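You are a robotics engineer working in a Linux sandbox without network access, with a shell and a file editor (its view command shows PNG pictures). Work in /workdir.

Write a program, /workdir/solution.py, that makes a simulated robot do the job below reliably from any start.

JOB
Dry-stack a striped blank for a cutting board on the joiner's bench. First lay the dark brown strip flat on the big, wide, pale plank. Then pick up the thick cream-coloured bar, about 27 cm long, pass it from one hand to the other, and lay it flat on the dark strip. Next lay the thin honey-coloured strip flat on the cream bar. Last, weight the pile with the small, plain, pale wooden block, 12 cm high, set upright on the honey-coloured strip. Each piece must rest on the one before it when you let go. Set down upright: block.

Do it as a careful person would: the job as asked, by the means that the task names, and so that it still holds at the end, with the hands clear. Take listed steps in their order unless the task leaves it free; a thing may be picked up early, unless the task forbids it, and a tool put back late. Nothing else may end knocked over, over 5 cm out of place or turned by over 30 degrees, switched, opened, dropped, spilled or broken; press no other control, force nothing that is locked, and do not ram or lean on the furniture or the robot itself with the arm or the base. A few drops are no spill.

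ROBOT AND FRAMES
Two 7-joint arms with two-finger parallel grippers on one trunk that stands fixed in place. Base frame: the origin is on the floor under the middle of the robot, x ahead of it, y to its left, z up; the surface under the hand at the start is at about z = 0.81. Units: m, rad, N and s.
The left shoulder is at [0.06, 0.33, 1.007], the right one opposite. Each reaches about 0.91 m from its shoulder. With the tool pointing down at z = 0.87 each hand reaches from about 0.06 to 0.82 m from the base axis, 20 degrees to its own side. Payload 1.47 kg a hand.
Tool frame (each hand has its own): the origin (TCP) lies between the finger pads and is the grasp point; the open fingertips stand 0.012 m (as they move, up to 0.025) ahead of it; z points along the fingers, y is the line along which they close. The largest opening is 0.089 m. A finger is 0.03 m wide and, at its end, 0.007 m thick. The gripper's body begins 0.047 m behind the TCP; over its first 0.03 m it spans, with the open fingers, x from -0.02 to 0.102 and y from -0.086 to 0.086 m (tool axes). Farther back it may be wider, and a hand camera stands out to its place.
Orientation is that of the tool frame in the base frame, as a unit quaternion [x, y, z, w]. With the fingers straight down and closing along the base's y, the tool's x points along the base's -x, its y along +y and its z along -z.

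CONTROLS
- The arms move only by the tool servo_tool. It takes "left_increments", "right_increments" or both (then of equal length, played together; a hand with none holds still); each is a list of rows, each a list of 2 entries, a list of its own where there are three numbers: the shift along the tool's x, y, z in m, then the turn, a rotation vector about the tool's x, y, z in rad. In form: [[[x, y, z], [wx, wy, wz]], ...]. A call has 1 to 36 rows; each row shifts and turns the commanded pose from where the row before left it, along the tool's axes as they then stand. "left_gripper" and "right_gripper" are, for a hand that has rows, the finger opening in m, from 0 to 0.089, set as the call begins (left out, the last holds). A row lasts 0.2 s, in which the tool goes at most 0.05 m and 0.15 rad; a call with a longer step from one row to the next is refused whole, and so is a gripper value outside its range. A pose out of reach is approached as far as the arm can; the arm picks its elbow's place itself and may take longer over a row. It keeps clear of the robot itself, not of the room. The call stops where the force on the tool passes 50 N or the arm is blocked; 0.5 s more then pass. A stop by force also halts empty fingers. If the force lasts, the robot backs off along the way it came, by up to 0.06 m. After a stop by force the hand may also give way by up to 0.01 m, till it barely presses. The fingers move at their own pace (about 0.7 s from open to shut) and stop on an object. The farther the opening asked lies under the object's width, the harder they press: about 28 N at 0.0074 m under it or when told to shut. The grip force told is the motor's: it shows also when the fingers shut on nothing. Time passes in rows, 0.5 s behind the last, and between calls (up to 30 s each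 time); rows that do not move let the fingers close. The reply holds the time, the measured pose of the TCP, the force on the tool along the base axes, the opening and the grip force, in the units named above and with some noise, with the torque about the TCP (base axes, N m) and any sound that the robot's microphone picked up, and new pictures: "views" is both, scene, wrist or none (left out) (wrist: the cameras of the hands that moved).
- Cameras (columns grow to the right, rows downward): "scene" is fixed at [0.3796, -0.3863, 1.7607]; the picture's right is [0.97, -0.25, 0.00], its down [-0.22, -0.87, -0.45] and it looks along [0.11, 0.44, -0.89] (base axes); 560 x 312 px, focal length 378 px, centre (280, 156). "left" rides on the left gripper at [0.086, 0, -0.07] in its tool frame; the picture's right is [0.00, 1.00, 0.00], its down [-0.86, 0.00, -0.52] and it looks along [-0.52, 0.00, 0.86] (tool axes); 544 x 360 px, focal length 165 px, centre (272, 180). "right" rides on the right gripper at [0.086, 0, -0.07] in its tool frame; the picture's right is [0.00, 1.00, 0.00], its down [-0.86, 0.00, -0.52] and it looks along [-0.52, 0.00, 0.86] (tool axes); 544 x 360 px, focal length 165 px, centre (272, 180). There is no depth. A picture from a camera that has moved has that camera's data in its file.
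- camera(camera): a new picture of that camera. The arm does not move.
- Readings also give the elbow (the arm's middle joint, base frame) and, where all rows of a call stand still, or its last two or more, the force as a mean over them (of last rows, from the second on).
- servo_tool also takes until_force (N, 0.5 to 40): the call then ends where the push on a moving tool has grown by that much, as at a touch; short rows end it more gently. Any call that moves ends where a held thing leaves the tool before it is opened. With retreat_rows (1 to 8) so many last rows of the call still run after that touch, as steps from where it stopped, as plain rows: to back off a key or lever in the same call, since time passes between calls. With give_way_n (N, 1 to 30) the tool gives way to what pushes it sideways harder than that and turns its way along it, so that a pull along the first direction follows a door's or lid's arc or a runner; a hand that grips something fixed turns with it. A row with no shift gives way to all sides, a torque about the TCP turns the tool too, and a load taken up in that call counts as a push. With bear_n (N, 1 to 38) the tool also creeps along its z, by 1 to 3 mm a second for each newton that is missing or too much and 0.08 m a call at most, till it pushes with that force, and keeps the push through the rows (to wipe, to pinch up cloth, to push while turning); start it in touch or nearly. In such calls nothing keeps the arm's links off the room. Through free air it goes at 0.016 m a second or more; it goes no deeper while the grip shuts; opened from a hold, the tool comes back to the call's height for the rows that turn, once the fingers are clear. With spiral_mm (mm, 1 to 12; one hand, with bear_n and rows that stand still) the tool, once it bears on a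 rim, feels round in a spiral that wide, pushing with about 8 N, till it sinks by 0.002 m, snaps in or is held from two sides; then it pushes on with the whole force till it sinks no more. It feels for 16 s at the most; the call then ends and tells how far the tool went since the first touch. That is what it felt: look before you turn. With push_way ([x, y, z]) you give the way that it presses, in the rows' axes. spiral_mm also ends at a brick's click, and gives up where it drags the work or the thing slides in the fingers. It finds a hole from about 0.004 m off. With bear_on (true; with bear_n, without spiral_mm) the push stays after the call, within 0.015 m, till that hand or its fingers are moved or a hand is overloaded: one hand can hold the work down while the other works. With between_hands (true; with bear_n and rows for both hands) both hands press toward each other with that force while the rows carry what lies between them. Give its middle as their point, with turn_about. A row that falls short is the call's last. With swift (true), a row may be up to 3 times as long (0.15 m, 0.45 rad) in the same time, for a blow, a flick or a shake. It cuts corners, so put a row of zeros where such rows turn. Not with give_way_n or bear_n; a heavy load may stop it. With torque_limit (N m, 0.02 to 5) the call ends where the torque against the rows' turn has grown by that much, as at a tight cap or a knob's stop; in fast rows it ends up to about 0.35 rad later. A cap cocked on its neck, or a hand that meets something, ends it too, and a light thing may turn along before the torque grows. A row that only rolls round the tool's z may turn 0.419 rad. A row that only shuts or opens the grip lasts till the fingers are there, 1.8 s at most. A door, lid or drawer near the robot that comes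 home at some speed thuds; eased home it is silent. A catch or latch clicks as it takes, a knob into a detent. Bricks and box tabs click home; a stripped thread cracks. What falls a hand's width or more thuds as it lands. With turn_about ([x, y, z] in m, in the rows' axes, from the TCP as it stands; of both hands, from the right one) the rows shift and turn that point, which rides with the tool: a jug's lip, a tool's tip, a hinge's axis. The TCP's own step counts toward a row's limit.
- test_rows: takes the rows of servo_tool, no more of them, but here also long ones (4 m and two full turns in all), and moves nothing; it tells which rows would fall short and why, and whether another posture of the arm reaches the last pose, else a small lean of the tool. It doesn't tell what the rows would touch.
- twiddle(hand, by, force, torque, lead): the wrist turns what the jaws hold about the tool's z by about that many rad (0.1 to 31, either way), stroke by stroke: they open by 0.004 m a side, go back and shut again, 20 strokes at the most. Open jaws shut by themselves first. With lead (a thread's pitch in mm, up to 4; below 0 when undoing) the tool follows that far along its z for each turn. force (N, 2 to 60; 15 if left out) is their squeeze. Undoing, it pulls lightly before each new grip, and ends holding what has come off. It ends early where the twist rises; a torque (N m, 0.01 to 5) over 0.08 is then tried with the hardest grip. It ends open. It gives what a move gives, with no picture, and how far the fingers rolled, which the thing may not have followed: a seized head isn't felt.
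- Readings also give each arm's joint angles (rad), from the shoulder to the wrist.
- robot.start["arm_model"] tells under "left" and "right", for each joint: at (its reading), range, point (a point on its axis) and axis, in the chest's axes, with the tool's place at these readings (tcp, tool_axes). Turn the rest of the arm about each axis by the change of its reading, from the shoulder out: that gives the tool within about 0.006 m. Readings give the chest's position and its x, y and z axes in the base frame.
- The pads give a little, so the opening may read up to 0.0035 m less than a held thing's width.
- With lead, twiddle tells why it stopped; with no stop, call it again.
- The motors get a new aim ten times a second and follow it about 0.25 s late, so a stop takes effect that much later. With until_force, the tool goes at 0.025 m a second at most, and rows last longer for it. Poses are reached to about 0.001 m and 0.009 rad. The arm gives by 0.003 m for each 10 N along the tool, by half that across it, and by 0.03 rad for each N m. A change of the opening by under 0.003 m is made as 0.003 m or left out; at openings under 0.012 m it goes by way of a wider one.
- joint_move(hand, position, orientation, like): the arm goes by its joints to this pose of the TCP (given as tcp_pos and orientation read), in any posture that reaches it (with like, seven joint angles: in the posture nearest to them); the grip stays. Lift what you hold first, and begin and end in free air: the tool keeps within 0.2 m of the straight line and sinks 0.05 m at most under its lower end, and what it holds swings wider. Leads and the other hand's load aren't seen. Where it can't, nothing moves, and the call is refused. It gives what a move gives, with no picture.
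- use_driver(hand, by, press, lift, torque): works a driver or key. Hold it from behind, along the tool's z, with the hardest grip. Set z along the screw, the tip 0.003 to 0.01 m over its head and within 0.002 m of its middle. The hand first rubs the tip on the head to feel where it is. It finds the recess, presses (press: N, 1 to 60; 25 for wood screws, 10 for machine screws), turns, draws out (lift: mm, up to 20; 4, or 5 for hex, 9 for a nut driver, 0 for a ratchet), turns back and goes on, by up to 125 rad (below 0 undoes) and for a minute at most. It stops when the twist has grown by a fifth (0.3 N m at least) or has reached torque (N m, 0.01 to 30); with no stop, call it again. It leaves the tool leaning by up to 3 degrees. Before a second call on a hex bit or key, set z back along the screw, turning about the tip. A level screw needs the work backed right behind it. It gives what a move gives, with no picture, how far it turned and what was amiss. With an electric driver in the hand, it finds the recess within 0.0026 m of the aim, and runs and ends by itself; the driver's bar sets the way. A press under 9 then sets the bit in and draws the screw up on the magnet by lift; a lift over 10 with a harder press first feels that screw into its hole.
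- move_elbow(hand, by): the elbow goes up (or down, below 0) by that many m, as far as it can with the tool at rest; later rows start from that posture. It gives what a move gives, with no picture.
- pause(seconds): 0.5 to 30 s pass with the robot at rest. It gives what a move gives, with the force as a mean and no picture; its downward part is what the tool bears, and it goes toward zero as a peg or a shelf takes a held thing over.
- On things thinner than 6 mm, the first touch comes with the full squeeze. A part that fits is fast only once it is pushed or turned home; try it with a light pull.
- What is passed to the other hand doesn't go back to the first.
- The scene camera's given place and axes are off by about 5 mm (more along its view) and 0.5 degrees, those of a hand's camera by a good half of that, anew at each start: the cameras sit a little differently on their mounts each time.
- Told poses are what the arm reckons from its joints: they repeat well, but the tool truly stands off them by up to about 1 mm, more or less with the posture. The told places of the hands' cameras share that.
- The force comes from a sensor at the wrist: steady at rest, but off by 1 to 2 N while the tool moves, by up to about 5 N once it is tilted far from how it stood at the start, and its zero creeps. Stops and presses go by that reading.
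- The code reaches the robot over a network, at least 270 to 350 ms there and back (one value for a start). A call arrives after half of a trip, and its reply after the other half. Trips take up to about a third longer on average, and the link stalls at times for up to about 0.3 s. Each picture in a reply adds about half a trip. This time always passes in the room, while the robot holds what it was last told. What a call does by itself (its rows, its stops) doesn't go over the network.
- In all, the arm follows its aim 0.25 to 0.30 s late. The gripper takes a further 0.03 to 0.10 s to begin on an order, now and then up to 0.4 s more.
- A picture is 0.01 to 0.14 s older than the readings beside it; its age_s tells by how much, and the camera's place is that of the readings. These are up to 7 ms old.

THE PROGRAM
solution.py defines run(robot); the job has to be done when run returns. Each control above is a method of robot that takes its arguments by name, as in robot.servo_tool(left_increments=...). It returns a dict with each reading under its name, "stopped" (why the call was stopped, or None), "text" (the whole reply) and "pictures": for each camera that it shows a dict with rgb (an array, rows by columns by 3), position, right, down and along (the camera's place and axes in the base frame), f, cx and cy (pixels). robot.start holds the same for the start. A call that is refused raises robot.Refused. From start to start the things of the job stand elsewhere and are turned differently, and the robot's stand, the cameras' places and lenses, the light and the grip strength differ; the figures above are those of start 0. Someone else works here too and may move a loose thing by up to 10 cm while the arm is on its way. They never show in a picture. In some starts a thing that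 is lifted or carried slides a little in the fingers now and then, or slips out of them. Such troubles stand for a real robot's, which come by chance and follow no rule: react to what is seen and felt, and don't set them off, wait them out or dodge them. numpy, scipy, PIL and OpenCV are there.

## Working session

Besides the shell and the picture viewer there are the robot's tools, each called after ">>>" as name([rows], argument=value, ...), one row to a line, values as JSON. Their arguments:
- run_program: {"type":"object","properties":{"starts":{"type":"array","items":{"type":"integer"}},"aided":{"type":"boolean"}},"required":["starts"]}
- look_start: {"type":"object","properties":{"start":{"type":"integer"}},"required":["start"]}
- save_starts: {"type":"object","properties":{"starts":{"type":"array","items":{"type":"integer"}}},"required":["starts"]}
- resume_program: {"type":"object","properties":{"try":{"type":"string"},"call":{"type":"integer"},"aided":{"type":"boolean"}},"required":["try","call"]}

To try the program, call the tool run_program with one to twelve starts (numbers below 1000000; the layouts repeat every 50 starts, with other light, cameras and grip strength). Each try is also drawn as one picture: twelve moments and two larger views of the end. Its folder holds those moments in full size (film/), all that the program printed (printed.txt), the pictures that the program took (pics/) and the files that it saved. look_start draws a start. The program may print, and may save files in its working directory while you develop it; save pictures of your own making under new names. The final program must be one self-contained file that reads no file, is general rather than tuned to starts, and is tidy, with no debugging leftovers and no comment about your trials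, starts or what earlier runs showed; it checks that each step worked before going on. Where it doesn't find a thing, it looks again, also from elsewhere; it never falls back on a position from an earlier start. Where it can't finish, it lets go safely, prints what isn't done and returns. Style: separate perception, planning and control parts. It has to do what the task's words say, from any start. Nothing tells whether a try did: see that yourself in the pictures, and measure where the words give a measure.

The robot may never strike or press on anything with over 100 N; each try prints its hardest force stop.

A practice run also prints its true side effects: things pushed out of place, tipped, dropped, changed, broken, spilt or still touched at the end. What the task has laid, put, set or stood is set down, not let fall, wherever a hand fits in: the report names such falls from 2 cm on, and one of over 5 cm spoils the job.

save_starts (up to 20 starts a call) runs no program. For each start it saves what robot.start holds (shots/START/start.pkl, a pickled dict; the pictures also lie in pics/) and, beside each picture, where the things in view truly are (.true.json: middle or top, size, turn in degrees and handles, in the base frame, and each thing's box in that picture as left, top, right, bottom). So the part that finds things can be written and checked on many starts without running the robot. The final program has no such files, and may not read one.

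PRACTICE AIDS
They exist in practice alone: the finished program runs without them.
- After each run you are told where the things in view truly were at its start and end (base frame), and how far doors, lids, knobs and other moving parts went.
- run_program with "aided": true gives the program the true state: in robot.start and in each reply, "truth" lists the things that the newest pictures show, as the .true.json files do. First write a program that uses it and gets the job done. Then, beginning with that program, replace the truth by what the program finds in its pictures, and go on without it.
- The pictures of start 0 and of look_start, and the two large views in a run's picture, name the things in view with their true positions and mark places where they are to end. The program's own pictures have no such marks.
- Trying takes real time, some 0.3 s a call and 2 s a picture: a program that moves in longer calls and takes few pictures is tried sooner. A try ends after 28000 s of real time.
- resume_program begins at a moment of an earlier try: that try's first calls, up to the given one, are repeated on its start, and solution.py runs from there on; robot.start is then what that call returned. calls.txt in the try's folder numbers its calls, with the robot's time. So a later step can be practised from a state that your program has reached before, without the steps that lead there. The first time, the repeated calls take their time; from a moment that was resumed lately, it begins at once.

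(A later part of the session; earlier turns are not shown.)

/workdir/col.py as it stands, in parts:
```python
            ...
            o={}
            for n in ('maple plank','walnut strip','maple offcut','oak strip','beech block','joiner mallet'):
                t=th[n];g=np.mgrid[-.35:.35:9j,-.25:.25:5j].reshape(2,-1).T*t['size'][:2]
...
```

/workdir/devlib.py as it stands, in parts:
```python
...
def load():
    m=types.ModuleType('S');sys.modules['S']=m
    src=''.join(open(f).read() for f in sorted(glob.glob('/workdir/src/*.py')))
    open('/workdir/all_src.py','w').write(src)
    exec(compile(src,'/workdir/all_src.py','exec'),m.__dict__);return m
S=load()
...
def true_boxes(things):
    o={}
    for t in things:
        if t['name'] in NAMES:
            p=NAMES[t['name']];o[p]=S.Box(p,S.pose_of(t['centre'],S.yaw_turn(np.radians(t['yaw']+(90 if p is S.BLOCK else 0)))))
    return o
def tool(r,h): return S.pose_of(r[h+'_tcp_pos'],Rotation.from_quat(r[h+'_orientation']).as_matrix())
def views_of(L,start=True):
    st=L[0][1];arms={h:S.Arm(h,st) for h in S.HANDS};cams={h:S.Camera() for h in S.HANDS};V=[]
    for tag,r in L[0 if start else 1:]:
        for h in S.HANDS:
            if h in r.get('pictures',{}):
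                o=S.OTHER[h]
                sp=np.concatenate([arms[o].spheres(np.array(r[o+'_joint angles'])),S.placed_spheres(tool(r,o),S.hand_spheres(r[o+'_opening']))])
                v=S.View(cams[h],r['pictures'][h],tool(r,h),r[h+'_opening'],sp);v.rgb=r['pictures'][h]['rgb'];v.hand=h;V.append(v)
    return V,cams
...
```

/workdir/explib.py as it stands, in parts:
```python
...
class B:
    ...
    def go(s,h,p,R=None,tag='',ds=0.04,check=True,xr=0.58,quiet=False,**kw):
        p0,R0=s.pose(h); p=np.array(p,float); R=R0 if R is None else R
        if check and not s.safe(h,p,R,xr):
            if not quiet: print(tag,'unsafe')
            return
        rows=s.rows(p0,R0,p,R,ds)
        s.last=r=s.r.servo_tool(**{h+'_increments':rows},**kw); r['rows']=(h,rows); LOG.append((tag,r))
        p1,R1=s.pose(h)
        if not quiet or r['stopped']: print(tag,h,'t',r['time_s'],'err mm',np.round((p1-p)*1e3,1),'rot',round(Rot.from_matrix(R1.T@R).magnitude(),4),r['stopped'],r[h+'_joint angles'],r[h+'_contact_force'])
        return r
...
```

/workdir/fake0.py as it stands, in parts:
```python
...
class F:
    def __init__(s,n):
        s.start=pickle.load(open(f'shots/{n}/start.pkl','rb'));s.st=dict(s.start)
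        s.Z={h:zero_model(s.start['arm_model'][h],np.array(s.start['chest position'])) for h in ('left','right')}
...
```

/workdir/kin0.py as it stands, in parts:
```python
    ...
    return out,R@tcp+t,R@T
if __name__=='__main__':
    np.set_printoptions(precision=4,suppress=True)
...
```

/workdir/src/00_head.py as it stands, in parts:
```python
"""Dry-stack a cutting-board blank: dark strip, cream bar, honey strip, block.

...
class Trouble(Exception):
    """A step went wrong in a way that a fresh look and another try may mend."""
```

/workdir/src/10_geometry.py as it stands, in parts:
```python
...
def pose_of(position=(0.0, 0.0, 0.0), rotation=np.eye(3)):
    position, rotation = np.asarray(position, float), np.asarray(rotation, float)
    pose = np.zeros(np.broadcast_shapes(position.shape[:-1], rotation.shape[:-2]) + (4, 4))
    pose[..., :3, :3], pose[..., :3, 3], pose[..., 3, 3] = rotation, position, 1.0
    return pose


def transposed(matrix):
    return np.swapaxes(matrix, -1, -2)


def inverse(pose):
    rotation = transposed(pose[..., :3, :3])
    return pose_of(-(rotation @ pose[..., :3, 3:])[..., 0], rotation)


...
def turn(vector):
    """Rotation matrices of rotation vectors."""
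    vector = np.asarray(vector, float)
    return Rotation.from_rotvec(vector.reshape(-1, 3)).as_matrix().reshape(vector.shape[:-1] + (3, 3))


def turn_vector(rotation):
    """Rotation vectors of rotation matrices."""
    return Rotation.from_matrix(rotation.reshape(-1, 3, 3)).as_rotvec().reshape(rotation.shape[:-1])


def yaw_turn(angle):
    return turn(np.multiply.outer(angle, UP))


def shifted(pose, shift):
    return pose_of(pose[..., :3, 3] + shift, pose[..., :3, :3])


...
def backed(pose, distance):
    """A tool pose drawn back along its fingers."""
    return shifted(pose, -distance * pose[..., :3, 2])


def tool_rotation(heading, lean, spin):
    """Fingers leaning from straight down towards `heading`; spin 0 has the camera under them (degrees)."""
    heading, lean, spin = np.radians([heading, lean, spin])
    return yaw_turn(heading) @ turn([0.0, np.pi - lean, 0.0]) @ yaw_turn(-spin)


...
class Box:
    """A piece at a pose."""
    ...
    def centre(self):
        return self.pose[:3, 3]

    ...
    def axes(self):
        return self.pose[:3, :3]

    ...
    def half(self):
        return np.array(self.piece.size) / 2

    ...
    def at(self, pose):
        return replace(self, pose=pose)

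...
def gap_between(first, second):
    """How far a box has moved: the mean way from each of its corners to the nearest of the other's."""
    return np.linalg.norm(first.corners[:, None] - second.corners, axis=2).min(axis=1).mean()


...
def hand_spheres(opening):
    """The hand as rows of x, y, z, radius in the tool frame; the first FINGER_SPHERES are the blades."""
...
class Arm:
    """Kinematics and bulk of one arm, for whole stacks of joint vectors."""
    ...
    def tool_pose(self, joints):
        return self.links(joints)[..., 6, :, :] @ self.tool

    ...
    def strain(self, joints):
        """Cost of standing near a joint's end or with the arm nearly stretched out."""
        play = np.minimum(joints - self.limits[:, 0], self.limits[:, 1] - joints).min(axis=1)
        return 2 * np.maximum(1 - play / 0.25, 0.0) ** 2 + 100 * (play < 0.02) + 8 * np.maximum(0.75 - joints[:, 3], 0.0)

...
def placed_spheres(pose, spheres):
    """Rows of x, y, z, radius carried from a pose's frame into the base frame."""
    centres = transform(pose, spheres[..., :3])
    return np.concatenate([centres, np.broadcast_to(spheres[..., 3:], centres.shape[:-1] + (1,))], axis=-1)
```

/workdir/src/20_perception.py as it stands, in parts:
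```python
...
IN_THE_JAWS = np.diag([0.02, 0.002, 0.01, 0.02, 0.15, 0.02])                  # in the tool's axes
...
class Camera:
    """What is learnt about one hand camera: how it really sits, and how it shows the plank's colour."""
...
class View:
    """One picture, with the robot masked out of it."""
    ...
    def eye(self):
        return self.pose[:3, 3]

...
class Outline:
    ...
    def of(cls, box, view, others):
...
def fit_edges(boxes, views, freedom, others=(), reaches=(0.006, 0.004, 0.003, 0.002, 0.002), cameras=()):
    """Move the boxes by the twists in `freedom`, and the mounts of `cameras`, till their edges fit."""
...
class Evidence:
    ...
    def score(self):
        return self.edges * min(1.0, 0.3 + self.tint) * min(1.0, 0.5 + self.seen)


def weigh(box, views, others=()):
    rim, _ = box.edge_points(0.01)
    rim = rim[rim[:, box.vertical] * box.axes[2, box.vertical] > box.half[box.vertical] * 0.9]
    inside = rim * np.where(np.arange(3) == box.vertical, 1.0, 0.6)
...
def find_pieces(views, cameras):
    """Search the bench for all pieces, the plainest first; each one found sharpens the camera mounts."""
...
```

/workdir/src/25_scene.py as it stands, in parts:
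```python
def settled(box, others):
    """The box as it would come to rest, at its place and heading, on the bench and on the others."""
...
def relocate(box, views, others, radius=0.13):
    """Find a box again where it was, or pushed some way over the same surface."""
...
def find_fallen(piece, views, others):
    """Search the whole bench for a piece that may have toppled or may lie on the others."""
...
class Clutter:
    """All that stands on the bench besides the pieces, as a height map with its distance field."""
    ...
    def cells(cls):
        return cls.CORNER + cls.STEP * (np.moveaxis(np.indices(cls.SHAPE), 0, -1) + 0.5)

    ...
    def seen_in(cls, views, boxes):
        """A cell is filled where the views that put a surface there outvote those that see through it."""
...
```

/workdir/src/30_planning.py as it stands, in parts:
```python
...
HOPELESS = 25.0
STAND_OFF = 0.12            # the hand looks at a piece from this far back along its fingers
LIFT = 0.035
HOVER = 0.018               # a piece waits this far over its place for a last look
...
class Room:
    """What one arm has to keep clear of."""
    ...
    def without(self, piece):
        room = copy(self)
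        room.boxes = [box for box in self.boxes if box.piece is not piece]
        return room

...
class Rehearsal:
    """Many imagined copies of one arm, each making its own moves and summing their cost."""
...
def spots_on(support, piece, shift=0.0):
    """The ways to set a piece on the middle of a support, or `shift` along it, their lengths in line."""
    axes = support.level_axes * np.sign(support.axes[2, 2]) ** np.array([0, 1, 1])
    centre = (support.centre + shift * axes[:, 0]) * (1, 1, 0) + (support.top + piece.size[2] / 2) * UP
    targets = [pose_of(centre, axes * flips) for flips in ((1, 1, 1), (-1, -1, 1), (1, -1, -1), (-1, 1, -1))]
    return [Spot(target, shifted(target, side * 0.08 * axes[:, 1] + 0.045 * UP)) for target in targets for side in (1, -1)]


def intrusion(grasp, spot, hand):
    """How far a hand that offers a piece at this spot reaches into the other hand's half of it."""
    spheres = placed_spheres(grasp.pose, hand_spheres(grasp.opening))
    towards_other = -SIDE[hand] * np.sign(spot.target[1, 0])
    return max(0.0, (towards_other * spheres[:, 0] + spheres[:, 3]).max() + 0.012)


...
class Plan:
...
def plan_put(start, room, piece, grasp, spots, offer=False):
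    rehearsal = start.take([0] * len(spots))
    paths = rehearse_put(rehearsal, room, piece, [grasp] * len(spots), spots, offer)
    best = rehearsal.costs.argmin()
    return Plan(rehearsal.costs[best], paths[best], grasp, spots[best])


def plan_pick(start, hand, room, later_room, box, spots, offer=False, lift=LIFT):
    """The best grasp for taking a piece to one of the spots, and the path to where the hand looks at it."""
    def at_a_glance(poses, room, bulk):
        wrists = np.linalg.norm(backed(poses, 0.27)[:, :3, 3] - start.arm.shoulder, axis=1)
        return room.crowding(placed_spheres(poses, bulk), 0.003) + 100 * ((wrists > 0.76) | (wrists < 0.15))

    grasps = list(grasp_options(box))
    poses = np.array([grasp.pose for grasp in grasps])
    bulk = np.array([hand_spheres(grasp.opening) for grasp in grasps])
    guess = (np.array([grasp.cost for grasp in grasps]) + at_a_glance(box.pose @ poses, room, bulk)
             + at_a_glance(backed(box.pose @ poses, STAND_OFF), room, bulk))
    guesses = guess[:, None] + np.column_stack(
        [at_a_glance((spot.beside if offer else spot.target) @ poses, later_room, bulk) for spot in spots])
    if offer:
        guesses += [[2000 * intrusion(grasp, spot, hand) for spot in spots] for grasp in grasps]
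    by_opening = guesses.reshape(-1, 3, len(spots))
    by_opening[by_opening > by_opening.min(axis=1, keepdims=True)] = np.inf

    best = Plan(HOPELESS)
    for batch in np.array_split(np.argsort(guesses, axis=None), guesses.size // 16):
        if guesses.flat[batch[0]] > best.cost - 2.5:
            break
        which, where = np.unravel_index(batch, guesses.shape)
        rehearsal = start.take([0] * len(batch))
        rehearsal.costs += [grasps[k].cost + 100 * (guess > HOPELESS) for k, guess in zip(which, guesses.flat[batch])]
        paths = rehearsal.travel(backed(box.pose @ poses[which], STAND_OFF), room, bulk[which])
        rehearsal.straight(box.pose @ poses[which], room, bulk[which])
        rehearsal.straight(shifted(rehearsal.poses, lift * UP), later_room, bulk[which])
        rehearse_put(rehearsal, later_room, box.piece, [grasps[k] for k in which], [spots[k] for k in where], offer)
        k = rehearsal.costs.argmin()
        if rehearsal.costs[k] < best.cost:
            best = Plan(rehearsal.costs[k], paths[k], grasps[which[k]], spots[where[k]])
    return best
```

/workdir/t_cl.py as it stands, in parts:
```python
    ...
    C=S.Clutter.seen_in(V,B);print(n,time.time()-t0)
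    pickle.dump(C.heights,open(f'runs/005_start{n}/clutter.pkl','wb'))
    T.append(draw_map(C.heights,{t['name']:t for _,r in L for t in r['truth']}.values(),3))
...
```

```bash
cd /workdir && sed -i 's/backed(poses, 0.27)/backed(poses, 0.247)/; s/(wrists > 0.76) | (wrists < 0.15)/(wrists > 0.715) | (wrists < 0.15)/' src/30_planning.py && sed -i 's/8 \* np.maximum(0.75 - joints\[:, 3\], 0.0)/8 * np.maximum(0.85 - joints[:, 3], 0.0)/' src/10_geometry.py && cat > src/40_control.py <<'E'
# ======================================================================================
# Control. Paths become rows for the servo; touches, grips and pictures are single calls.
# ======================================================================================

FREE_PACE, CARRY_PACE, CLOSE_PACE = 0.035, 0.025, 0.012     # metres a row; a row may turn four times that in radians
TOUCH_FORCE = 5.0
STILL = [[0.0, 0.0, 0.0], [0.0, 0.0, 0.0]]


def eased(path, pace):
    """Cut a path into calls, each a stack of poses, one for a row, that starts and ends slowly."""
    shifts = np.diff(path[:, :3, 3], axis=0)
    turns = turn_vector(transposed(path[:-1, :3, :3]) @ path[1:, :3, :3])
    efforts = np.maximum(np.linalg.norm(shifts, axis=1), np.linalg.norm(turns, axis=1) / 4) / pace + 1e-9
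    marks = np.append(0.0, np.cumsum(efforts))
    calls = int(np.ceil(marks[-1] / 34))
    rows = int(np.ceil(marks[-1] / calls)) + 2
    speeds = np.minimum(3, np.minimum(np.arange(1, rows + 1), np.arange(rows, 0, -1)))
    for call in range(calls):
        reached = (call + np.cumsum(speeds) / speeds.sum()) * marks[-1] / calls
        k = np.minimum(np.searchsorted(marks, reached) - 1, len(efforts) - 1)
        shares = ((reached - marks[k]) / efforts[k])[:, None]
        yield pose_of(path[k, :3, 3] + shares * shifts[k], path[k, :3, :3] @ turn(shares * turns[k]))


class Body:
    """The robot: its latest readings, and the moves that the job is made of."""

    def __init__(self, robot):
        self.robot, self.readings = robot, robot.start
        self.arms = {hand: Arm(hand, robot.start) for hand in HANDS}

    def pose(self, hand):
        return pose_of(self.readings[f"{hand}_tcp_pos"],
                       Rotation.from_quat(self.readings[f"{hand}_orientation"]).as_matrix())

    def joints(self, hand):
        return np.array(self.readings[f"{hand}_joint angles"])

    def opening(self, hand):
        return float(np.clip(self.readings[f"{hand}_opening"], 0.0, WIDE_OPEN))

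    def spheres(self, hand):
        return np.concatenate([self.arms[hand].spheres(self.joints(hand)),
                               placed_spheres(self.pose(hand), hand_spheres(self.opening(hand)))])

    def picture(self, hand):
        return self.robot.camera(camera=hand)["pictures"][hand]

    def follow(self, hand, path, pace, **options):
        """Move along a path; any stop or shortfall is trouble."""
        for poses in eased(path, pace):
            stopped = self._servo(hand, poses, **options)
            if stopped:
                raise Trouble(f"the {hand} hand was stopped: {stopped}")
            if np.linalg.norm(self.pose(hand)[:3, 3] - poses[-1, :3, 3]) > 0.006:
                raise Trouble(f"the {hand} hand fell short of its goal")

    def go(self, hand, goal, pace, **options):
        self.follow(hand, np.array([self.pose(hand), goal]), pace, **options)

    def feel_towards(self, hand, goal, pace):
        """Move straight towards a goal till something is touched. Tells whether something was."""
        return any(self._servo(hand, poses, until_force=TOUCH_FORCE)
                   for poses in eased(np.array([self.pose(hand), goal]), pace))

    def set_fingers(self, hand, opening):
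        self._call(**{f"{hand}_increments": [STILL], f"{hand}_gripper": float(np.clip(opening, 0.0, WIDE_OPEN))})

    def holds(self, hand, width):
        return -0.005 < self.opening(hand) - width < 0.003

    def _servo(self, hand, poses, **options):
        before = np.concatenate([self.pose(hand)[None], poses[:-1]])
        steps = inverse(before) @ poses
        rows = np.stack([steps[:, :3, 3], turn_vector(steps[:, :3, :3])], axis=1)
        return self._call(**{f"{hand}_increments": rows.tolist()}, **options)

    def _call(self, **arguments):
        try:
            self.readings = self.robot.servo_tool(**arguments)
        except self.robot.Refused as refusal:
            raise Trouble(f"a move was refused: {refusal}") from refusal
        return self.readings["stopped"]


E
cat > src/50_job.py <<'E'
# ======================================================================================
# The job. Each step starts and ends with both hands parked and is checked in fresh pictures.
# ======================================================================================

MAX_SETBACKS = 8
SQUEEZE = 0.015             # the fingers are asked to shut this far under a piece's width
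TALLEST_CLUTTER = 0.14      # assumed everywhere until the bench has been surveyed

# Poses of the left hand as position, then heading, lean and spin; the right hand's are their mirror images.
SURVEY = [((0.40, 0.27, 1.10), (0, 0, 15)), ((0.47, 0.26, 1.09), (0, 0, 15)), ((0.45, 0.19, 1.07), (0, 0, 15)),
          ((0.50, 0.20, 1.04), (-15, 45, 180)), ((0.55, 0.19, 1.01), (-15, 45, 180)),
          ((0.54, 0.12, 1.01), (-15, 45, 180))]
PARK = {"left": ((0.36, 0.56, 1.10), (0, 0, 60)), "right": ((0.36, 0.38, 1.10), (0, 0, 50))}


def station(hand, position, angles):
    side = SIDE[hand]
    return pose_of(np.multiply(position, (1, side, 1)), tool_rotation(*np.multiply(angles, (side, 1, side))))


def rests_on(box, support):
    """Whether a piece stands as it should, well within the top of its support."""
    off = np.abs((box.centre - support.centre) @ support.axes)[:2]
    ends_off = np.abs((box.corners - support.centre) @ support.axes[:, 1]).max()
    return (box.tilt < 0.05 and abs(box.bottom - support.top) < 0.004
            and (off < support.half[:2] * (0.6, 0.5)).all() and ends_off < support.half[1] + 0.03)


class Job:
    def __init__(self, robot):
        self.body = Body(robot)
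        self.cameras = {hand: Camera() for hand in HANDS}
        self.clutter = Clutter(BENCH_Z + TALLEST_CLUTTER)
        self.boxes = {}                 # where each piece that is not in a hand is believed to be
        self.held = {}                  # for a hand that holds a piece, that piece and the grasp
        self.laid = [PLANK]
        self.receiver = None            # the hand to which the bar has been passed

    # ---- looking

    def look(self, *hands):
        return [View(self.cameras[hand], self.body.picture(hand), self.body.pose(hand), self.body.opening(hand),
                     self.body.spheres(OTHER[hand])) for hand in hands]

    def in_hand(self, hand):
        piece, grasp = self.held[hand]
        return Box(piece, self.body.pose(hand) @ inverse(grasp.pose))

    def others(self, piece):
        boxes = [*self.boxes.values(), *(self.in_hand(hand) for hand in self.held)]
        return [box for box in boxes if box.piece is not piece]

    def survey(self):
        views = []
        for hand in HANDS:
            for position, angles in SURVEY:
                plan = self.plan_travel(hand, station(hand, position, angles))
                if plan.cost < 8.0:
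                    self.body.follow(hand, plan.path, FREE_PACE, **{f"{hand}_gripper": WIDE_OPEN})
                    views += self.look(hand)
            self.park(hand)
        return views

    def take_stock(self):
        """Survey the bench and learn anew where everything is."""
        views = self.survey()
        if not self.boxes:
            found = find_pieces(views, list(self.cameras.values()))
            self.clutter = Clutter.seen_in(views, found)
            self.boxes = {box.piece: box for box in found}
            return
        while len(self.laid) > 1 and not self.pile_stands(views):
            self.laid.pop()
        for piece in (PLANK, *PILE[:len(self.laid) - 1:-1]):
            if not self.sight(piece, views):
                box, evidence = find_fallen(piece, views, self.others(piece))
                if not evidence.convincing:
                    raise Trouble(f"the {piece.name} was not found")
                self.boxes[piece] = box

    def sight(self, piece, views):
        """Update a resting piece from pictures. Tells whether they showed it."""
        box, evidence = relocate(self.boxes[piece], views, self.others(piece))
        if evidence.convincing:
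            self.boxes[piece] = box
        return evidence.convincing

    def pile_stands(self, views):
        """Update the pile, which goes with the plank, and tell whether its top piece rests as it should."""
        before = self.boxes[PLANK]
        if self.sight(PLANK, views) and gap_between(before, self.boxes[PLANK]) > 0.015:
            half_turn = yaw_turn(np.pi * (before.axes[:, 0] @ self.boxes[PLANK].axes[:, 0] < 0))
            push = self.boxes[PLANK].pose @ pose_of(rotation=half_turn) @ inverse(before.pose)
            self.boxes.update({piece: Box(piece, push @ self.boxes[piece].pose) for piece in self.laid[1:]})
        if len(self.laid) == 1:
            return True
        below, top = self.laid[-2:]
        return self.sight(top, views) and rests_on(self.boxes[top], self.boxes[below])

    def check_grip(self, hand, views):
        """Make sure that the hand still has its piece, and learn how that lies in the fingers."""
        piece, grasp = self.held[hand]
        if not self.body.holds(hand, grasp.width):
            raise Trouble(f"the {piece.name} left the {hand} hand")
        tool = self.body.pose(hand)
        freedom = IN_THE_JAWS @ np.kron(np.eye(2), tool[:3, :3].T)
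        box, = fit_edges([self.in_hand(hand)], views, freedom, self.others(piece))
        if weigh(box, views, self.others(piece)).convincing:
            self.held[hand] = piece, replace(grasp, pose=inverse(box.pose) @ tool)

    # ---- planning

    def rehearsal(self, hand):
        return Rehearsal(self.body.arms[hand], self.body.joints(hand), self.body.pose(hand), [0.0])

    def room(self, hand, other_arm=True):
        columns = [sphere for arm in self.body.arms.values() for sphere in arm.column]
        return Room(self.clutter, [*self.boxes.values(), *(self.in_hand(holder) for holder in self.held if holder != hand)],
                    [*columns, *(self.body.spheres(OTHER[hand]) if other_arm else [])])

    def plan_travel(self, hand, goal):
        return plan_travel(self.rehearsal(hand), self.room(hand), goal, WIDE_OPEN)

    def spots(self, piece):
        support = self.boxes[self.laid[-1]]
        shift = 0.0
        if support.piece is PLANK:
            shift = -np.sign(support.axes[1, 0]) * np.clip(support.centre[1] - 0.18, 0.0, 0.12)
        return spots_on(support, piece, shift)

    # ---- moving

    def park(self, hand):
        plan = self.plan_travel(hand, station(hand, *PARK[hand]))
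        if plan.cost > HOPELESS:
            raise Trouble(f"the {hand} hand has no clear way out")
        self.body.follow(hand, plan.path, FREE_PACE, **{f"{hand}_gripper": WIDE_OPEN})

    def close_in(self, hand, grasp, locate):
        """Come down the fingers' way onto a grasp, looking again on the way. Tells whether the piece stayed put."""
        expected = self.body.pose(hand) @ inverse(backed(grasp.pose, STAND_OFF))
        for distance in (0.055, 0.0, None):
            box = locate(self.look(hand))
            if gap_between(box, box.at(expected)) > {0.055: 0.015, 0.0: 0.008, None: 0.006}[distance]:
                if distance != 0.055:
                    self.body.go(hand, backed(expected @ grasp.pose, STAND_OFF), CLOSE_PACE)
                return False
            expected = box.pose
            if distance:
                self.body.go(hand, backed(expected @ grasp.pose, distance), CLOSE_PACE, **{f"{hand}_gripper": grasp.opening})
            elif distance == 0.0 and self.body.feel_towards(hand, expected @ grasp.pose, 0.004):
                raise Trouble(f"the {hand} hand touched something on its way to the {box.piece.name}")
        return True

    def grip(self, hand, box, grasp):
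        self.body.set_fingers(hand, grasp.width - SQUEEZE)
        if not self.body.holds(hand, grasp.width):
            raise Trouble(f"the {hand} hand missed the {box.piece.name}")
        self.held[hand] = box.piece, replace(grasp, pose=inverse(box.pose) @ self.body.pose(hand))

    def release(self, hand):
        _, grasp = self.held.pop(hand)
        self.body.set_fingers(hand, grasp.width + 0.022)
        self.body.go(hand, backed(self.body.pose(hand), STAND_OFF), CLOSE_PACE)

    def pick(self, piece, hands, offer=False):
        """Take a piece with whichever of the hands does it best, and lift it. Gives that hand."""
        def locate(views):
            if not self.sight(piece, views):
                raise Trouble(f"the {piece.name} is not where it was")
            return self.boxes[piece]

        for _ in range(4):
            plans = {hand: plan_pick(self.rehearsal(hand), hand, self.room(hand), self.room(hand).without(piece),
                                     self.boxes[piece], self.spots(piece), offer) for hand in hands}
            hand = min(plans, key=lambda name: plans[name].cost)
            plan = plans[hand]
            if plan.cost >= HOPELESS:
                raise Trouble(f"there is no clear way to take the {piece.name}")
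            self.body.follow(hand, plan.path, FREE_PACE)
            if self.close_in(hand, plan.grasp, locate):
                self.grip(hand, self.boxes[piece], plan.grasp)
                del self.boxes[piece]
                self.body.go(hand, shifted(self.body.pose(hand), LIFT * UP), CLOSE_PACE / 2)
                self.check_grip(hand, self.look(hand))
                return hand
            self.park(hand)
        raise Trouble(f"the {piece.name} does not keep still")

    def carry(self, hand, offer=False):
        """Bring the held piece beside its place on the pile."""
        piece, grasp = self.held[hand]
        spots = [spot for spot in self.spots(piece) if not offer or intrusion(grasp, spot, hand) < 0.02]
        plan = plan_put(self.rehearsal(hand), self.room(hand), piece, grasp, spots, offer)
        if plan.cost >= HOPELESS:
            raise Trouble(f"there is no clear way to carry the {piece.name}")
        self.body.follow(hand, plan.path, CARRY_PACE)

    def pass_over(self, giver):
        """Let the other hand take the piece in the air, then take the first hand away."""
        taker, (piece, _) = OTHER[giver], self.held[giver]

        def locate(views):
            self.check_grip(giver, views + self.look(giver))
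            return self.in_hand(giver)

        for _ in range(3):
            plan = plan_pick(self.rehearsal(taker), taker, self.room(taker), self.room(taker, False).without(piece),
                             locate([]), self.spots(piece), lift=0.0)
            if plan.cost >= HOPELESS:
                raise Trouble(f"the {taker} hand has no clear way to the {piece.name}")
            self.body.follow(taker, plan.path, FREE_PACE)
            if self.close_in(taker, plan.grasp, locate):
                self.grip(taker, self.in_hand(giver), plan.grasp)
                self.receiver = taker
                self.release(giver)
                self.park(giver)
                self.check_grip(taker, self.look(taker))
                return taker
        raise Trouble(f"the {piece.name} does not keep still")

    def put(self, hand):
        """Set the held piece down on the pile, by sight and then by touch."""
        piece = self.held[hand][0]

        def aim():
            grasp, now = self.held[hand][1], self.in_hand(hand)
            spot = max(self.spots(piece), key=lambda spot: np.trace(spot.target[:3, :3].T @ now.axes))
            return spot.target @ grasp.pose

        for _ in range(3):
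            self.carry(hand)
            expected = aim()
            views = self.look(*HANDS)
            self.check_grip(hand, views)
            if not self.pile_stands(views):
                raise Trouble("the pile is not as it was")
            if np.linalg.norm((aim() - expected)[:3, 3]) > 0.02:
                continue
            self.body.go(hand, shifted(aim(), HOVER * UP), CLOSE_PACE)
            self.check_grip(hand, self.look(hand))
            self.body.go(hand, shifted(aim(), 0.006 * UP), CLOSE_PACE / 2)
            if not self.body.feel_towards(hand, shifted(aim(), -0.008 * UP), 0.0012):
                raise Trouble(f"the {piece.name} met no support")
            self.boxes[piece] = settled(self.in_hand(hand), self.others(piece))
            self.release(hand)
            return
        raise Trouble("the pile does not keep still")

    def lay(self, piece):
        if piece is BAR and self.receiver is None:
            giver = self.pick(piece, HANDS, offer=True)
            self.carry(giver, offer=True)
            hand = self.pass_over(giver)
        else:
            hand = self.pick(piece, [self.receiver] if piece is BAR else HANDS)
        self.put(hand)
        self.laid.append(piece)
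        views = self.look(hand)
        self.park(hand)
        if not self.pile_stands(views + self.look(*HANDS)):
            raise Trouble(f"the {piece.name} does not rest as it should")

    def let_go(self):
        """Whatever went wrong: set down what is held, free the fingers, and park."""
        for hand in HANDS:
            if hand in self.held:
                piece, grasp = self.held[hand]
                if self.body.holds(hand, grasp.width):
                    box = self.in_hand(hand)
                    self.body.feel_towards(hand, shifted(self.body.pose(hand), (BENCH_Z - 0.005 - box.bottom) * UP), 0.003)
                self.boxes[piece] = settled(self.in_hand(hand), self.others(piece))
                self.release(hand)
            elif self.body.pose(hand)[2, 3] < BENCH_Z + 0.17:
                self.body.set_fingers(hand, self.body.opening(hand) + 0.02)
                self.body.go(hand, backed(self.body.pose(hand), 0.07), CLOSE_PACE)
        for hand in HANDS:
            self.park(hand)

    def run(self):
        for _ in range(MAX_SETBACKS):
            try:
                self.take_stock()
                while len(self.laid) < len(PILE):
                    self.lay(PILE[len(self.laid)])
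                    print(f"The {self.laid[-1].name} is laid.")
                return
            except Trouble as trouble:
                print(f"Setback: {trouble}.")
            try:
                self.let_go()
            except Trouble as trouble:
                print(f"Setback while letting go: {trouble}.")
        print("Not done:", ", ".join(piece.name for piece in PILE[len(self.laid):]) or "the last check")


def run(robot):
    Job(robot).run()
E
python3 - <<'E'
s=open('src/20_perception.py').read()
s=s.replace('''min(1.0, 0.5 + self.seen)
''','''min(1.0, 0.5 + self.seen)

    @property
    def convincing(self):
        return self.score > 0.17
''')
open('src/20_perception.py','w').write(s)
E
cat > sim.py <<'E'
"""Kinematic dry run of the job with true boxes instead of perception."""
from devlib import *
import json,time,os
def things_of(n):
    T={}
    for f in glob.glob(f'shots/{n}/pics/*.true.json'):
        for t in json.load(open(f)): T[t['name']]=t
    return T
def model_clutter(n):
    f=f'runs/005_start{n}/clutter.pkl'
    if os.path.exists(f):
        H=pickle.load(open(f,'rb'));return np.where(H>1.1,0,H)
    T=things_of(n);c=S.Clutter.cells()[:,:,0,:2];H=np.zeros(c.shape[:2])
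    m=np.array(T['joiner mallet']['centre'][:2]) if 'joiner mallet' in T else np.array([.48,-.4])
    def put(ctr,size,yaw,top):
        l=np.abs((c-ctr)@S.yaw_turn(np.radians(yaw))[:2,:2]);H[(l<np.array(size)/2+.004).all(-1)]=top
    put(m,(.26,.03),0,.86);put(m+(.09,0),(.08,.085),0,.94);put(m+(.08,-.074),(.08,.05),0,.94)
    put(m+(.176,.696),(.161,.085),-75,.94);put(m+(.136,.891),(.09,.09),0,.94);put(m+(.296,.106),(.25,.13),-94,.88)
    return H
class Fake:
    class Refused(Exception): pass
    def __init__(s,n):
        s.start=pickle.load(open(f'shots/{n}/start.pkl','rb'));s.st=dict(s.start);s.arms={h:S.Arm(h,s.start) for h in S.HANDS};s.rows=0;s.calls=0
    def servo_tool(s,until_force=None,**k):
        st=dict(s.st);st['stopped']=None;s.calls+=1
        for h in S.HANDS:
            q=np.array(st[h+'_joint angles'])[None];P=s.arms[h].tool_pose(q)[0]
            rows=k.get(h+'_increments',[]);assert len(rows)<=36
            for a,w in rows:
                assert np.linalg.norm(a)<=.05 and np.linalg.norm(w)<=.15
                P=P@S.pose_of(a,S.turn(w));q,e=s.arms[h].follow(q,P[None]);s.rows+=1
                if until_force and s.job.held.get(h):
                    p,g=s.job.held[h];b=S.Box(p,P@S.inverse(g.pose))
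                    if b.bottom<S.settled(b,s.job.others(p)).bottom: st['stopped']='touch';break
            P=s.arms[h].tool_pose(q)[0]
            st[h+'_joint angles']=q[0];st[h+'_tcp_pos']=P[:3,3];st[h+'_orientation']=Rotation.from_matrix(P[:3,:3]).as_quat()
            if h+'_gripper' in k:
                g=k[h+'_gripper'];st[h+'_opening']=g+S.SQUEEZE if g<st[h+'_opening']-0.02 and len(rows)==1 else g
        s.st=st;return st
def describe(g,box):
    f=(box.pose@g.pose);lean=np.degrees(np.arccos(-f[2,2]));off=g.pose[0,3]
    return 'w%.0f+%.0f off%+.0f lean%.0f hd%.0f cam%s'%(g.width*1e3,(g.opening-g.width)*1e3,off*1e3,lean,np.degrees(np.arctan2(f[1,2],f[0,2])) if lean>1 else np.degrees(np.arctan2(f[1,0],f[0,0])),'T' if f[2,0]>.01 else 'U' if f[2,0]<-.01 else '-')
class Dry(S.Job):
    def look(s,*h): return []
    def sight(s,p,v): return True
    def check_grip(s,h,v): pass
    def take_stock(s):
        if s.boxes: raise SystemError
        s.survey();s.boxes=s.tb;s.clutter=S.Clutter(s.H)
OUT=[]
pp=S.plan_pick
def plan_pick(start,hand,room,later,box,spots,*a,**k):
    t0=time.time();p=pp(start,hand,room,later,box,spots,*a,**k)
    OUT.append((box.piece.name,hand,p.cost,p.grasp and describe(p.grasp,box),time.time()-t0));return p
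S.plan_pick=plan_pick
def dry(n,mod=None):
    f=Fake(n);j=f.job=Dry(f);j.tb=true_boxes(things_of(n).values());j.H=model_clutter(n);OUT.clear();t0=time.time()
    if len(j.tb)<5: print(n,'missing');return
    if mod: mod(j)
    S.print=lambda *a: None if 'is laid' in a[0] else print('   ',*a)
    try: j.run()
    except SystemError: pass
    best={}
    for i,(nm,h,c,d,t) in enumerate(OUT):
        key=nm+('2' if nm=='cream bar' and i>3 else '')
        if key not in best or c<best[key][0]: best[key]=(c,h,d)
    print(n,'%.0fs'%(time.time()-t0),'|'.join('%s %.1f %s'%(h[0],c,d) for c,h,d in best.values()),flush=True)
    return j
if __name__=='__main__':
    for n in map(int,sys.argv[1:]): j=dry(n)
    if len(sys.argv)==2: print(*OUT,sep='\n');print(j.body.robot.rows,j.body.robot.calls,[j.body.joints(h).round(2) for h in S.HANDS])
E
python3 sim.py 0
```

```text
Traceback (most recent call last):
  File "/workdir/sim.py", line 70, in <module>
    for n in map(int,sys.argv[1:]): j=dry(n)
                                      ~~~^^^
  File "/workdir/sim.py", line 57, in dry
    f=Fake(n);j=f.job=Dry(f);j.tb=true_boxes(things_of(n).values());j.H=model_clutter(n);OUT.clear();t0=time.time()
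                                             ~~~~~~~~~^^^
  File "/workdir/sim.py", line 7, in things_of
    for t in json.load(open(f)): T[t['name']]=t
                                   ~^^^^^^^^
TypeError: string indices must be integers, not 'str'
```

```bash
cd /workdir && sed -i "s/for t in json.load(open(f)): T/for t in json.load(open(f))['things']: T/" sim.py && export OMP_NUM_THREADS=1 OPENBLAS_NUM_THREADS=1; python3 sim.py 0
```

```text
0 9s r 1.0 w50+34 off+0 lean12 hd0 camT|r 1.6 w60+29 off-35 lean24 hd-7 camU|l 1.2 w60+29 off+35 lean24 hd-90 camU|r 1.9 w50+34 off+20 lean52 hd48 camT|r 1.7 w40+34 off+13 lean54 hd65 camU
('dark strip', 'left', np.float64(1.3391506813551977), 'w50+34 off+0 lean24 hd0 camU', 0.7648258209228516)
('dark strip', 'right', np.float64(1.028312078276605), 'w50+34 off+0 lean12 hd0 camT', 0.7660059928894043)
('cream bar', 'left', np.float64(2.0753789293001286), 'w60+29 off-35 lean24 hd-7 camU', 1.2098469734191895)
('cream bar', 'right', np.float64(1.6363463926168151), 'w60+29 off-35 lean24 hd-7 camU', 0.9756894111633301)
('cream bar', 'left', np.float64(1.2377024314034233), 'w60+29 off+35 lean24 hd-90 camU', 0.5066378116607666)
('honey strip', 'left', 25.0, None, 0.9103751182556152)
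('honey strip', 'right', np.float64(1.883980183855688), 'w50+34 off+20 lean52 hd48 camT', 0.5662088394165039)
('block', 'left', np.float64(1.7419810848940598), 'w40+34 off+12 lean66 hd65 camU', 0.3603794574737549)
('block', 'right', np.float64(1.663151359925399), 'w40+34 off+13 lean54 hd65 camU', 0.3242969512939453)
782 71 [array([ 0.22, -0.46, -0.67,  1.99, -0.28,  1.53, -2.48]), array([ 1.39, -1.16, -0.73,  2.1 , -0.72,  1.97, -1.55])]
```

```bash
cd /workdir && python3 - <<'E'
s=open('src/30_planning.py').read()
old=s[s.index("    guess = (np.array([grasp.cost"):s.index("    by_opening = ")]
s=s.replace(old,'''    costs = np.array([[grasp.cost + (300 * intrusion(grasp, spot, hand) if offer else 0.0) for spot in spots]
                      for grasp in grasps])
    guesses = costs + np.column_stack(
        [at_a_glance((spot.beside if offer else spot.target) @ poses, later_room, bulk) for spot in spots])
    guesses += sum(at_a_glance(backed(box.pose @ poses, back), room, bulk) for back in (0.0, STAND_OFF))[:, None]
''')
s=s.replace('''        rehearsal.costs += [grasps[k].cost + 100 * (guess > HOPELESS) for k, guess in zip(which, guesses.flat[batch])]
''','''        rehearsal.costs += np.where(guesses.flat[batch] < HOPELESS, costs.flat[batch], np.inf)
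''')
s=s.replace("best.cost - 2.5","best.cost - 0.8")
open('src/30_planning.py','w').write(s)
E
cat > env.sh <<'E'
export OMP_NUM_THREADS=1 OPENBLAS_NUM_THREADS=1
E
. ./env.sh; (python3 sim.py $(seq 0 19) > s1.txt 2>&1 &  python3 sim.py $(seq 20 39) > s2.txt 2>&1; wait); cat s1.txt s2.txt
```

```text
0 13s r 1.0 w50+34 off+0 lean12 hd0 camT|r 1.6 w60+29 off-35 lean24 hd-7 camU|l 1.2 w60+29 off+35 lean24 hd-90 camU|r 1.9 w50+34 off+20 lean52 hd48 camT|r 1.7 w40+34 off+13 lean54 hd65 camU
1 14s r 1.1 w50+19 off+0 lean0 hd0 cam-|r 1.8 w60+29 off-35 lean24 hd0 camU|l 1.2 w60+29 off+20 lean52 hd-91 camT|l 2.6 w50+34 off-35 lean52 hd-89 camT|l 11.6 w40+34 off+12 lean66 hd-65 camU
2 12s r 1.0 w50+34 off+0 lean0 hd0 cam-|r 2.2 w60+29 off-35 lean24 hd0 camU|l 1.2 w60+29 off+20 lean52 hd-91 camT|l 6.6 w50+19 off+35 lean44 hd-90 camT|l 1.3 w40+34 off-11 lean42 hd14 camU
3 13s r 1.4 w50+11 off+0 lean0 hd0 cam-|r 1.6 w60+29 off+35 lean24 hd3 camU|l 1.2 w60+29 off-20 lean52 hd-91 camT|l 1.6 w50+34 off-20 lean34 hd0 camT|l 1.6 w40+34 off-13 lean54 hd-43 camT
4 12s r 1.4 w50+19 off-20 lean12 hd0 camT|r 2.1 w60+29 off+65 lean12 hd-173 camU|l 1.1 w60+29 off-20 lean52 hd-91 camT|l 2.4 w50+34 off+35 lean52 hd-90 camT|l 6.0 w40+19 off-11 lean42 hd-55 camT
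5 11s r 1.1 w50+34 off+0 lean12 hd0 camT|l 1.9 w60+29 off-35 lean24 hd0 camU|r 1.4 w60+29 off+35 lean24 hd86 camU|r 3.9 w50+11 off-35 lean52 hd90 camT|l 2.0 w40+34 off+12 lean66 hd-65 camT
/workdir/sim.py:41: RuntimeWarning: invalid value encountered in arccos
  f=(box.pose@g.pose);lean=np.degrees(np.arccos(-f[2,2]));off=g.pose[0,3]
6 12s r 1.1 w50+19 off+0 leannan hd1 cam-|r 1.6 w60+29 off-35 lean24 hd-8 camU|l 1.3 w60+29 off+20 lean52 hd-87 camT|l 1.8 w50+34 off+0 lean44 hd-2 camT|l 1.3 w40+34 off+7 lean30 hd12 camT
    Setback: there is no clear way to take the honey strip.
7 12s r 1.1 w50+19 off+0 lean0 hd0 cam-|r 2.0 w60+29 off-35 lean24 hd-6 camU|l 1.4 w60+29 off+35 lean25 hd175 camU|l 25.0 None
    Setback: the right hand has no clear way out.
8 8s r 1.4 w50+11 off+0 lean0 hd0 cam-|r 2.5 w60+29 off+35 lean24 hd-4 camU|l 19.1 w60+29 off-65 lean2 hd163 camU
9 12s r 1.1 w50+19 off+0 lean0 hd0 cam-|l 2.0 w60+29 off+35 lean24 hd3 camU|r 1.4 w60+29 off-20 lean52 hd84 camT|r 1.5 w50+34 off+0 lean34 hd5 camT|l 1.4 w40+34 off+11 lean42 hd-29 camT
10 14s r 1.1 w50+19 off+0 lean0 hd0 cam-|l 2.1 w60+29 off-35 lean24 hd0 camU|r 1.4 w60+29 off+20 lean52 hd89 camT|r 1.4 w50+34 off+0 lean24 hd-19 camT|l 20.1 w40+34 off-12 lean66 hd-89 camT
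11 11s r 1.1 w50+19 off+0 lean0 hd180 cam-|r 1.8 w60+29 off-35 lean24 hd0 camU|l 1.8 w60+29 off+50 lean12 hd-180 camU|l 5.0 w50+34 off-85 lean52 hd-90 camT|l 3.8 w40+34 off-12 lean66 hd-98 camU
12 11s r 1.1 w50+19 off+0 lean0 hd180 cam-|r 1.8 w60+29 off-35 lean24 hd0 camU|l 1.8 w60+29 off+50 lean13 hd-178 camU|l 7.4 w50+11 off+50 lean44 hd-90 camT|l 1.2 w40+34 off-7 lean30 hd6 camT
13 14s r 1.1 w50+19 off+0 lean0 hd0 cam-|l 2.0 w60+29 off-35 lean24 hd-4 camU|r 1.4 w60+29 off+20 lean52 hd89 camT|r 1.3 w50+34 off+0 lean24 hd0 camT|r 1.7 w40+34 off+12 lean66 hd103 camT
    Setback: the right hand has no clear way out.
14 7s r 1.2 w50+19 off+0 lean0 hd0 cam-|r 2.4 w60+29 off+35 lean24 hd-11 camU|l 3.0 w60+29 off-85 lean1 hd-10 camU
    Setback: the left hand has no clear way to the cream bar.
15 7s r 1.1 w50+19 off+0 lean0 hd0 cam-|r 1.7 w60+29 off-35 lean24 hd0 camU|l 25.0 None
16 11s r 1.0 w50+34 off+0 lean0 hd6 cam-|r 1.8 w60+29 off-35 lean24 hd0 camU|l 1.2 w60+29 off+20 lean52 hd-101 camT|l 1.9 w50+34 off-35 lean34 hd17 camU|l 1.2 w40+34 off-11 lean42 hd40 camU
17 11s r 1.0 w50+34 off+0 lean0 hd0 cam-|r 2.0 w60+29 off-35 lean24 hd0 camU|l 1.2 w60+29 off+20 lean52 hd-96 camT|l 3.6 w50+34 off+20 lean44 hd-90 camT|l 1.1 w40+34 off-7 lean30 hd-41 camT
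18 11s r 1.1 w50+19 off+0 lean0 hd0 cam-|r 1.9 w60+29 off-35 lean24 hd-6 camU|l 1.8 w60+29 off+50 lean13 hd175 camU|l 1.4 w50+34 off+0 lean34 hd-51 camT|l 4.6 w40+19 off-11 lean42 hd-57 camT
19 11s r 1.1 w50+19 off+0 lean0 hd0 cam-|r 1.8 w60+29 off-35 lean24 hd0 camU|l 1.2 w60+29 off+20 lean52 hd-91 camT|l 7.9 w50+11 off+65 lean44 hd-90 camT|l 1.1 w40+34 off-7 lean30 hd1 camU
    Setback: the left hand has no clear way to the cream bar.
20 8s r 1.0 w50+34 off+0 lean0 hd0 cam-|r 1.8 w60+29 off-35 lean24 hd0 camU|l 25.0 None
21 13s r 1.2 w50+19 off+0 lean12 hd0 camT|r 2.2 w60+29 off-35 lean24 hd0 camU|l 3.4 w60+29 off+65 lean0 hd0 cam-|r 1.9 w50+34 off+0 lean44 hd-15 camT|r 1.8 w40+34 off+13 lean54 hd40 camT
22 10s r 1.0 w50+34 off+0 lean0 hd0 cam-|r 2.1 w60+29 off-35 lean24 hd6 camU|l 1.3 w60+29 off+20 lean52 hd-91 camT|r 1.5 w50+34 off+20 lean52 hd88 camT|l 22.8 w40+34 off+13 lean54 hd-62 camT
23 14s r 1.1 w50+19 off+0 lean0 hd0 cam-|r 1.9 w60+29 off-35 lean24 hd0 camU|l 1.2 w60+29 off+20 lean52 hd-91 camT|r 1.5 w50+34 off+20 lean24 hd2 camT|r 1.7 w40+34 off+12 lean66 hd88 camU
24 14s r 1.0 w50+34 off+0 lean0 hd180 cam-|r 1.9 w60+29 off+35 lean24 hd-10 camU|l 1.8 w60+29 off-50 lean12 hd170 camU|l 1.7 w50+34 off+20 lean34 hd-5 camT|l 1.5 w40+34 off-13 lean54 hd-48 camT
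/workdir/sim.py:41: RuntimeWarning: invalid value encountered in arccos
  f=(box.pose@g.pose);lean=np.degrees(np.arccos(-f[2,2]));off=g.pose[0,3]
    Setback: there is no clear way to take the block.
25 11s r 1.0 w50+34 off+0 leannan hd170 cam-|l 2.2 w60+29 off-35 lean24 hd-7 camU|r 1.4 w60+29 off+35 lean24 hd90 camU|l 6.5 w50+19 off-85 lean52 hd-92 camT|l 25.0 None
    Setback: the left hand has no clear way to the cream bar.
26 9s r 1.1 w50+19 off+0 lean0 hd0 cam-|r 1.8 w60+29 off-35 lean24 hd-5 camU|l 25.0 None
27 17s r 1.2 w50+19 off+0 lean0 hd0 cam-|r 2.1 w60+29 off+35 lean24 hd180 camU|l 1.3 w60+29 off-35 lean24 hd-91 camU|r 1.4 w50+34 off+20 lean34 hd81 camT|l 0.9 w40+34 off+0 lean0 hd68 cam-
28 12s r 1.1 w50+19 off+0 lean0 hd0 cam-|l 2.1 w60+29 off-35 lean24 hd0 camU|r 1.4 w60+29 off+20 lean52 hd89 camT|r 1.2 w50+34 off+0 lean24 hd-6 camT|r 1.8 w40+34 off+13 lean54 hd39 camT
29 13s r 1.1 w50+19 off+0 lean0 hd0 cam-|r 2.0 w60+29 off-35 lean24 hd0 camU|l 1.3 w60+29 off+20 lean52 hd-91 camT|l 1.6 w50+34 off+0 lean34 hd0 camT|l 1.3 w40+34 off+11 lean42 hd44 camU
    Setback: the left hand has no clear way to the cream bar.
30 7s r 1.1 w50+19 off+0 lean0 hd0 cam-|r 1.9 w60+29 off-35 lean24 hd0 camU|l 25.0 None
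31 10s r 1.0 w50+34 off+0 lean0 hd-10 cam-|r 1.7 w60+29 off-35 lean24 hd0 camU|l 1.2 w60+29 off+35 lean24 hd-93 camU|r 14.7 w50+34 off+20 lean44 hd90 camT|r 6.8 w40+34 off+9 lean78 hd64 camT
32 13s r 1.1 w50+19 off+0 lean0 hd180 cam-|l 2.0 w60+29 off-35 lean24 hd0 camU|r 1.4 w60+29 off+35 lean24 hd89 camU|l 2.2 w50+34 off+0 lean44 hd-90 camT|r 1.5 w40+34 off+12 lean66 hd66 camT
33 11s r 1.0 w50+34 off+0 lean0 hd0 cam-|r 2.0 w60+29 off-35 lean24 hd0 camU|l 1.2 w60+29 off+20 lean52 hd-92 camT|l 2.1 w50+34 off-20 lean52 hd-87 camT|l 1.6 w40+34 off-13 lean54 hd54 camU
34 10s r 1.1 w50+19 off+0 lean0 hd0 cam-|r 3.1 w60+19 off-65 lean12 hd0 camU|l 1.7 w60+29 off+50 lean12 hd-179 camU|r 3.1 w50+34 off-65 lean52 hd90 camT|l 1.3 w40+34 off+11 lean42 hd9 camU
    Setback: the left hand has no clear way to the cream bar.
35 8s r 1.1 w50+19 off+0 lean0 hd0 cam-|r 1.8 w60+29 off-35 lean24 hd0 camU|l 25.0 None
    Setback: the left hand has no clear way to the cream bar.
36 7s r 1.0 w50+34 off+0 lean0 hd0 cam-|r 1.7 w60+29 off-35 lean24 hd0 camU|l 25.0 None
37 12s r 1.0 w50+34 off+0 lean0 hd0 cam-|l 2.0 w60+29 off-35 lean24 hd-6 camU|r 1.4 w60+29 off+20 lean52 hd90 camT|r 3.9 w50+34 off-85 lean52 hd90 camT|r 1.5 w40+34 off-13 lean54 hd72 camU
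    Setback: there is no clear way to take the honey strip.
38 8s r 1.0 w50+34 off+0 lean12 hd0 camT|r 2.5 w60+29 off-35 lean24 hd0 camU|l 4.4 w60+29 off+65 lean1 hd152 camU|l 25.0 None
39 10s r 1.1 w50+19 off+0 lean0 hd180 cam-|r 1.8 w60+29 off-35 lean24 hd0 camU|l 1.8 w60+29 off+50 lean12 hd-180 camU|l 3.0 w50+11 off+35 lean52 hd-90 camT|l 13.2 w40+34 off-12 lean66 hd-73 camT
```

```bash
cd /workdir && df -h . | tail -1 && cat > dev_tail.py <<'E'


# ---- development logging (not part of the final program)
import pickle as _pk, time as _time, traceback as _tb
_NAMES={'maple plank':PLANK,'walnut strip':WALNUT,'maple offcut':BAR,'oak strip':OAK,'beech block':BLOCK}
class _Log:
    def __init__(s,robot):
        s.r=robot;s.start=robot.start;s.Refused=robot.Refused;s.L=[('start',{},robot.start)];s.truth={};s.f=open('dev.txt','w');s.note(robot.start)
    def note(s,r):
        for t in r.get('truth') or []:
            if t['name'] in _NAMES: s.truth[_NAMES[t['name']]]=t
    def say(s,*a): print(len(s.L)-1,*a,file=s.f,flush=True)
    def __getattr__(s,name):
        def call(**k):
            r=getattr(s.r,name)(**k);s.L.append((name,k,r));s.note(r)
            if name=='servo_tool':
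                h='left' if 'left_increments' in k else 'right'
                s.say(' .',h[0],len(k[h+'_increments']),{a:b for a,b in k.items() if 'incr' not in a} or '',np.round(r[h+'_tcp_pos'],3),'F',np.round(r[h+'_contact_force'],1),'op %.4f %.0fN'%(r[h+'_opening'],r[h+'_grasp_force']),'t%.0f'%r['time_s'],r['stopped'] or '',r.get('sound') or '')
            return r
        return call
    def err(s,b):
        t=s.truth.get(b.piece)
        if not t: return str(np.round(b.centre,3))
        a=np.degrees(np.arctan2(b.axes[1,0],b.axes[0,0]))-t['yaw']-(90 if b.piece is BLOCK else 0)
        return 'err(%.1f %.1f %.1f | %.1f) tilt %.1f/%s'%(*((b.centre-t['centre'])*1e3),(a+90)%180-90,np.degrees(b.tilt),t.get('tilt'))
def _describe(g,box):
    f=(box.pose@g.pose);lean=np.degrees(np.arccos(min(1,-f[2,2])))
    return 'w%.0f+%.0f off%+.0f lean%.0f cam%s'%(g.width*1e3,(g.opening-g.width)*1e3,g.pose[0,3]*1e3,lean,'T' if f[2,0]>.01 else 'U' if f[2,0]<-.01 else '-')
def _wrap(name,report,owner=None):
    old=getattr(owner,name) if owner else globals()[name]
    def new(*a,**k):
        t=_time.process_time();r=old(*a,**k);text=report(r,*a,**k)
        if text: _log.say(name,text,'[%.1fs]'%(_time.process_time()-t))
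        return r
    setattr(owner,name,new) if owner else globals().__setitem__(name,new)
_ev=lambda e:'e%.2f t%.2f s%.2f =%.2f'%(e.edges,e.tint,e.seen,e.score)
_wrap('find_pieces',lambda r,v,c:'; '.join(_log.err(b)+' '+_ev(weigh(b,v,[o for o in r if o is not b])) for b in r))
_wrap('relocate',lambda r,b,v,o,*a,**k:'%s %dv moved %.1f %s %s'%(b.piece.name,len(v),gap_between(b,r[0])*1e3,_log.err(r[0]),_ev(r[1])))
_wrap('find_fallen',lambda r,p,v,o:'%s %s %s'%(p.name,_log.err(r[0]),_ev(r[1])))
_wrap('plan_pick',lambda r,s,h,ro,la,b,*a,**k:'%s %s %.1f %s'%(b.piece.name,h,r.cost,r.grasp and _describe(r.grasp,b)))
_wrap('plan_put',lambda r,*a,**k:'%.1f'%r.cost)
_wrap('plan_travel',lambda r,*a,**k:r.cost>1.5 and '%.1f'%r.cost)
_wrap('check_grip',lambda r,j,h,v:v and '%s %s %s'%(h,_log.err(j.in_hand(h)),_ev(weigh(j.in_hand(h),v,j.others(j.held[h][0])))),Job)
def run(robot):
    global _log
    _log=_Log(robot)
    try: Job(_log).run()
    except Exception: _log.say(_tb.format_exc());raise
    finally:
        _log.say('cpu %.0f'%_time.process_time())
        for _,_,r in _log.L:
            for p in r.get('pictures',{}).values(): p['rgb']=cv2.imencode('.png',np.ascontiguousarray(p['rgb']))[1]
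        _pk.dump(_log.L,open('log.pkl','wb'))
E
cat > build.sh <<'E'
#!/bin/sh
cd /workdir; cat src/*.py > solution.py
[ "$1" = final ] || cat dev_tail.py >> solution.py
python3 -c "import ast;ast.parse(open('solution.py').read())" && wc -l solution.py
E
chmod +x build.sh; ./build.sh
```

```text
/dev/vda        252G  1.7G   80G   3% /
1447 solution.py
```

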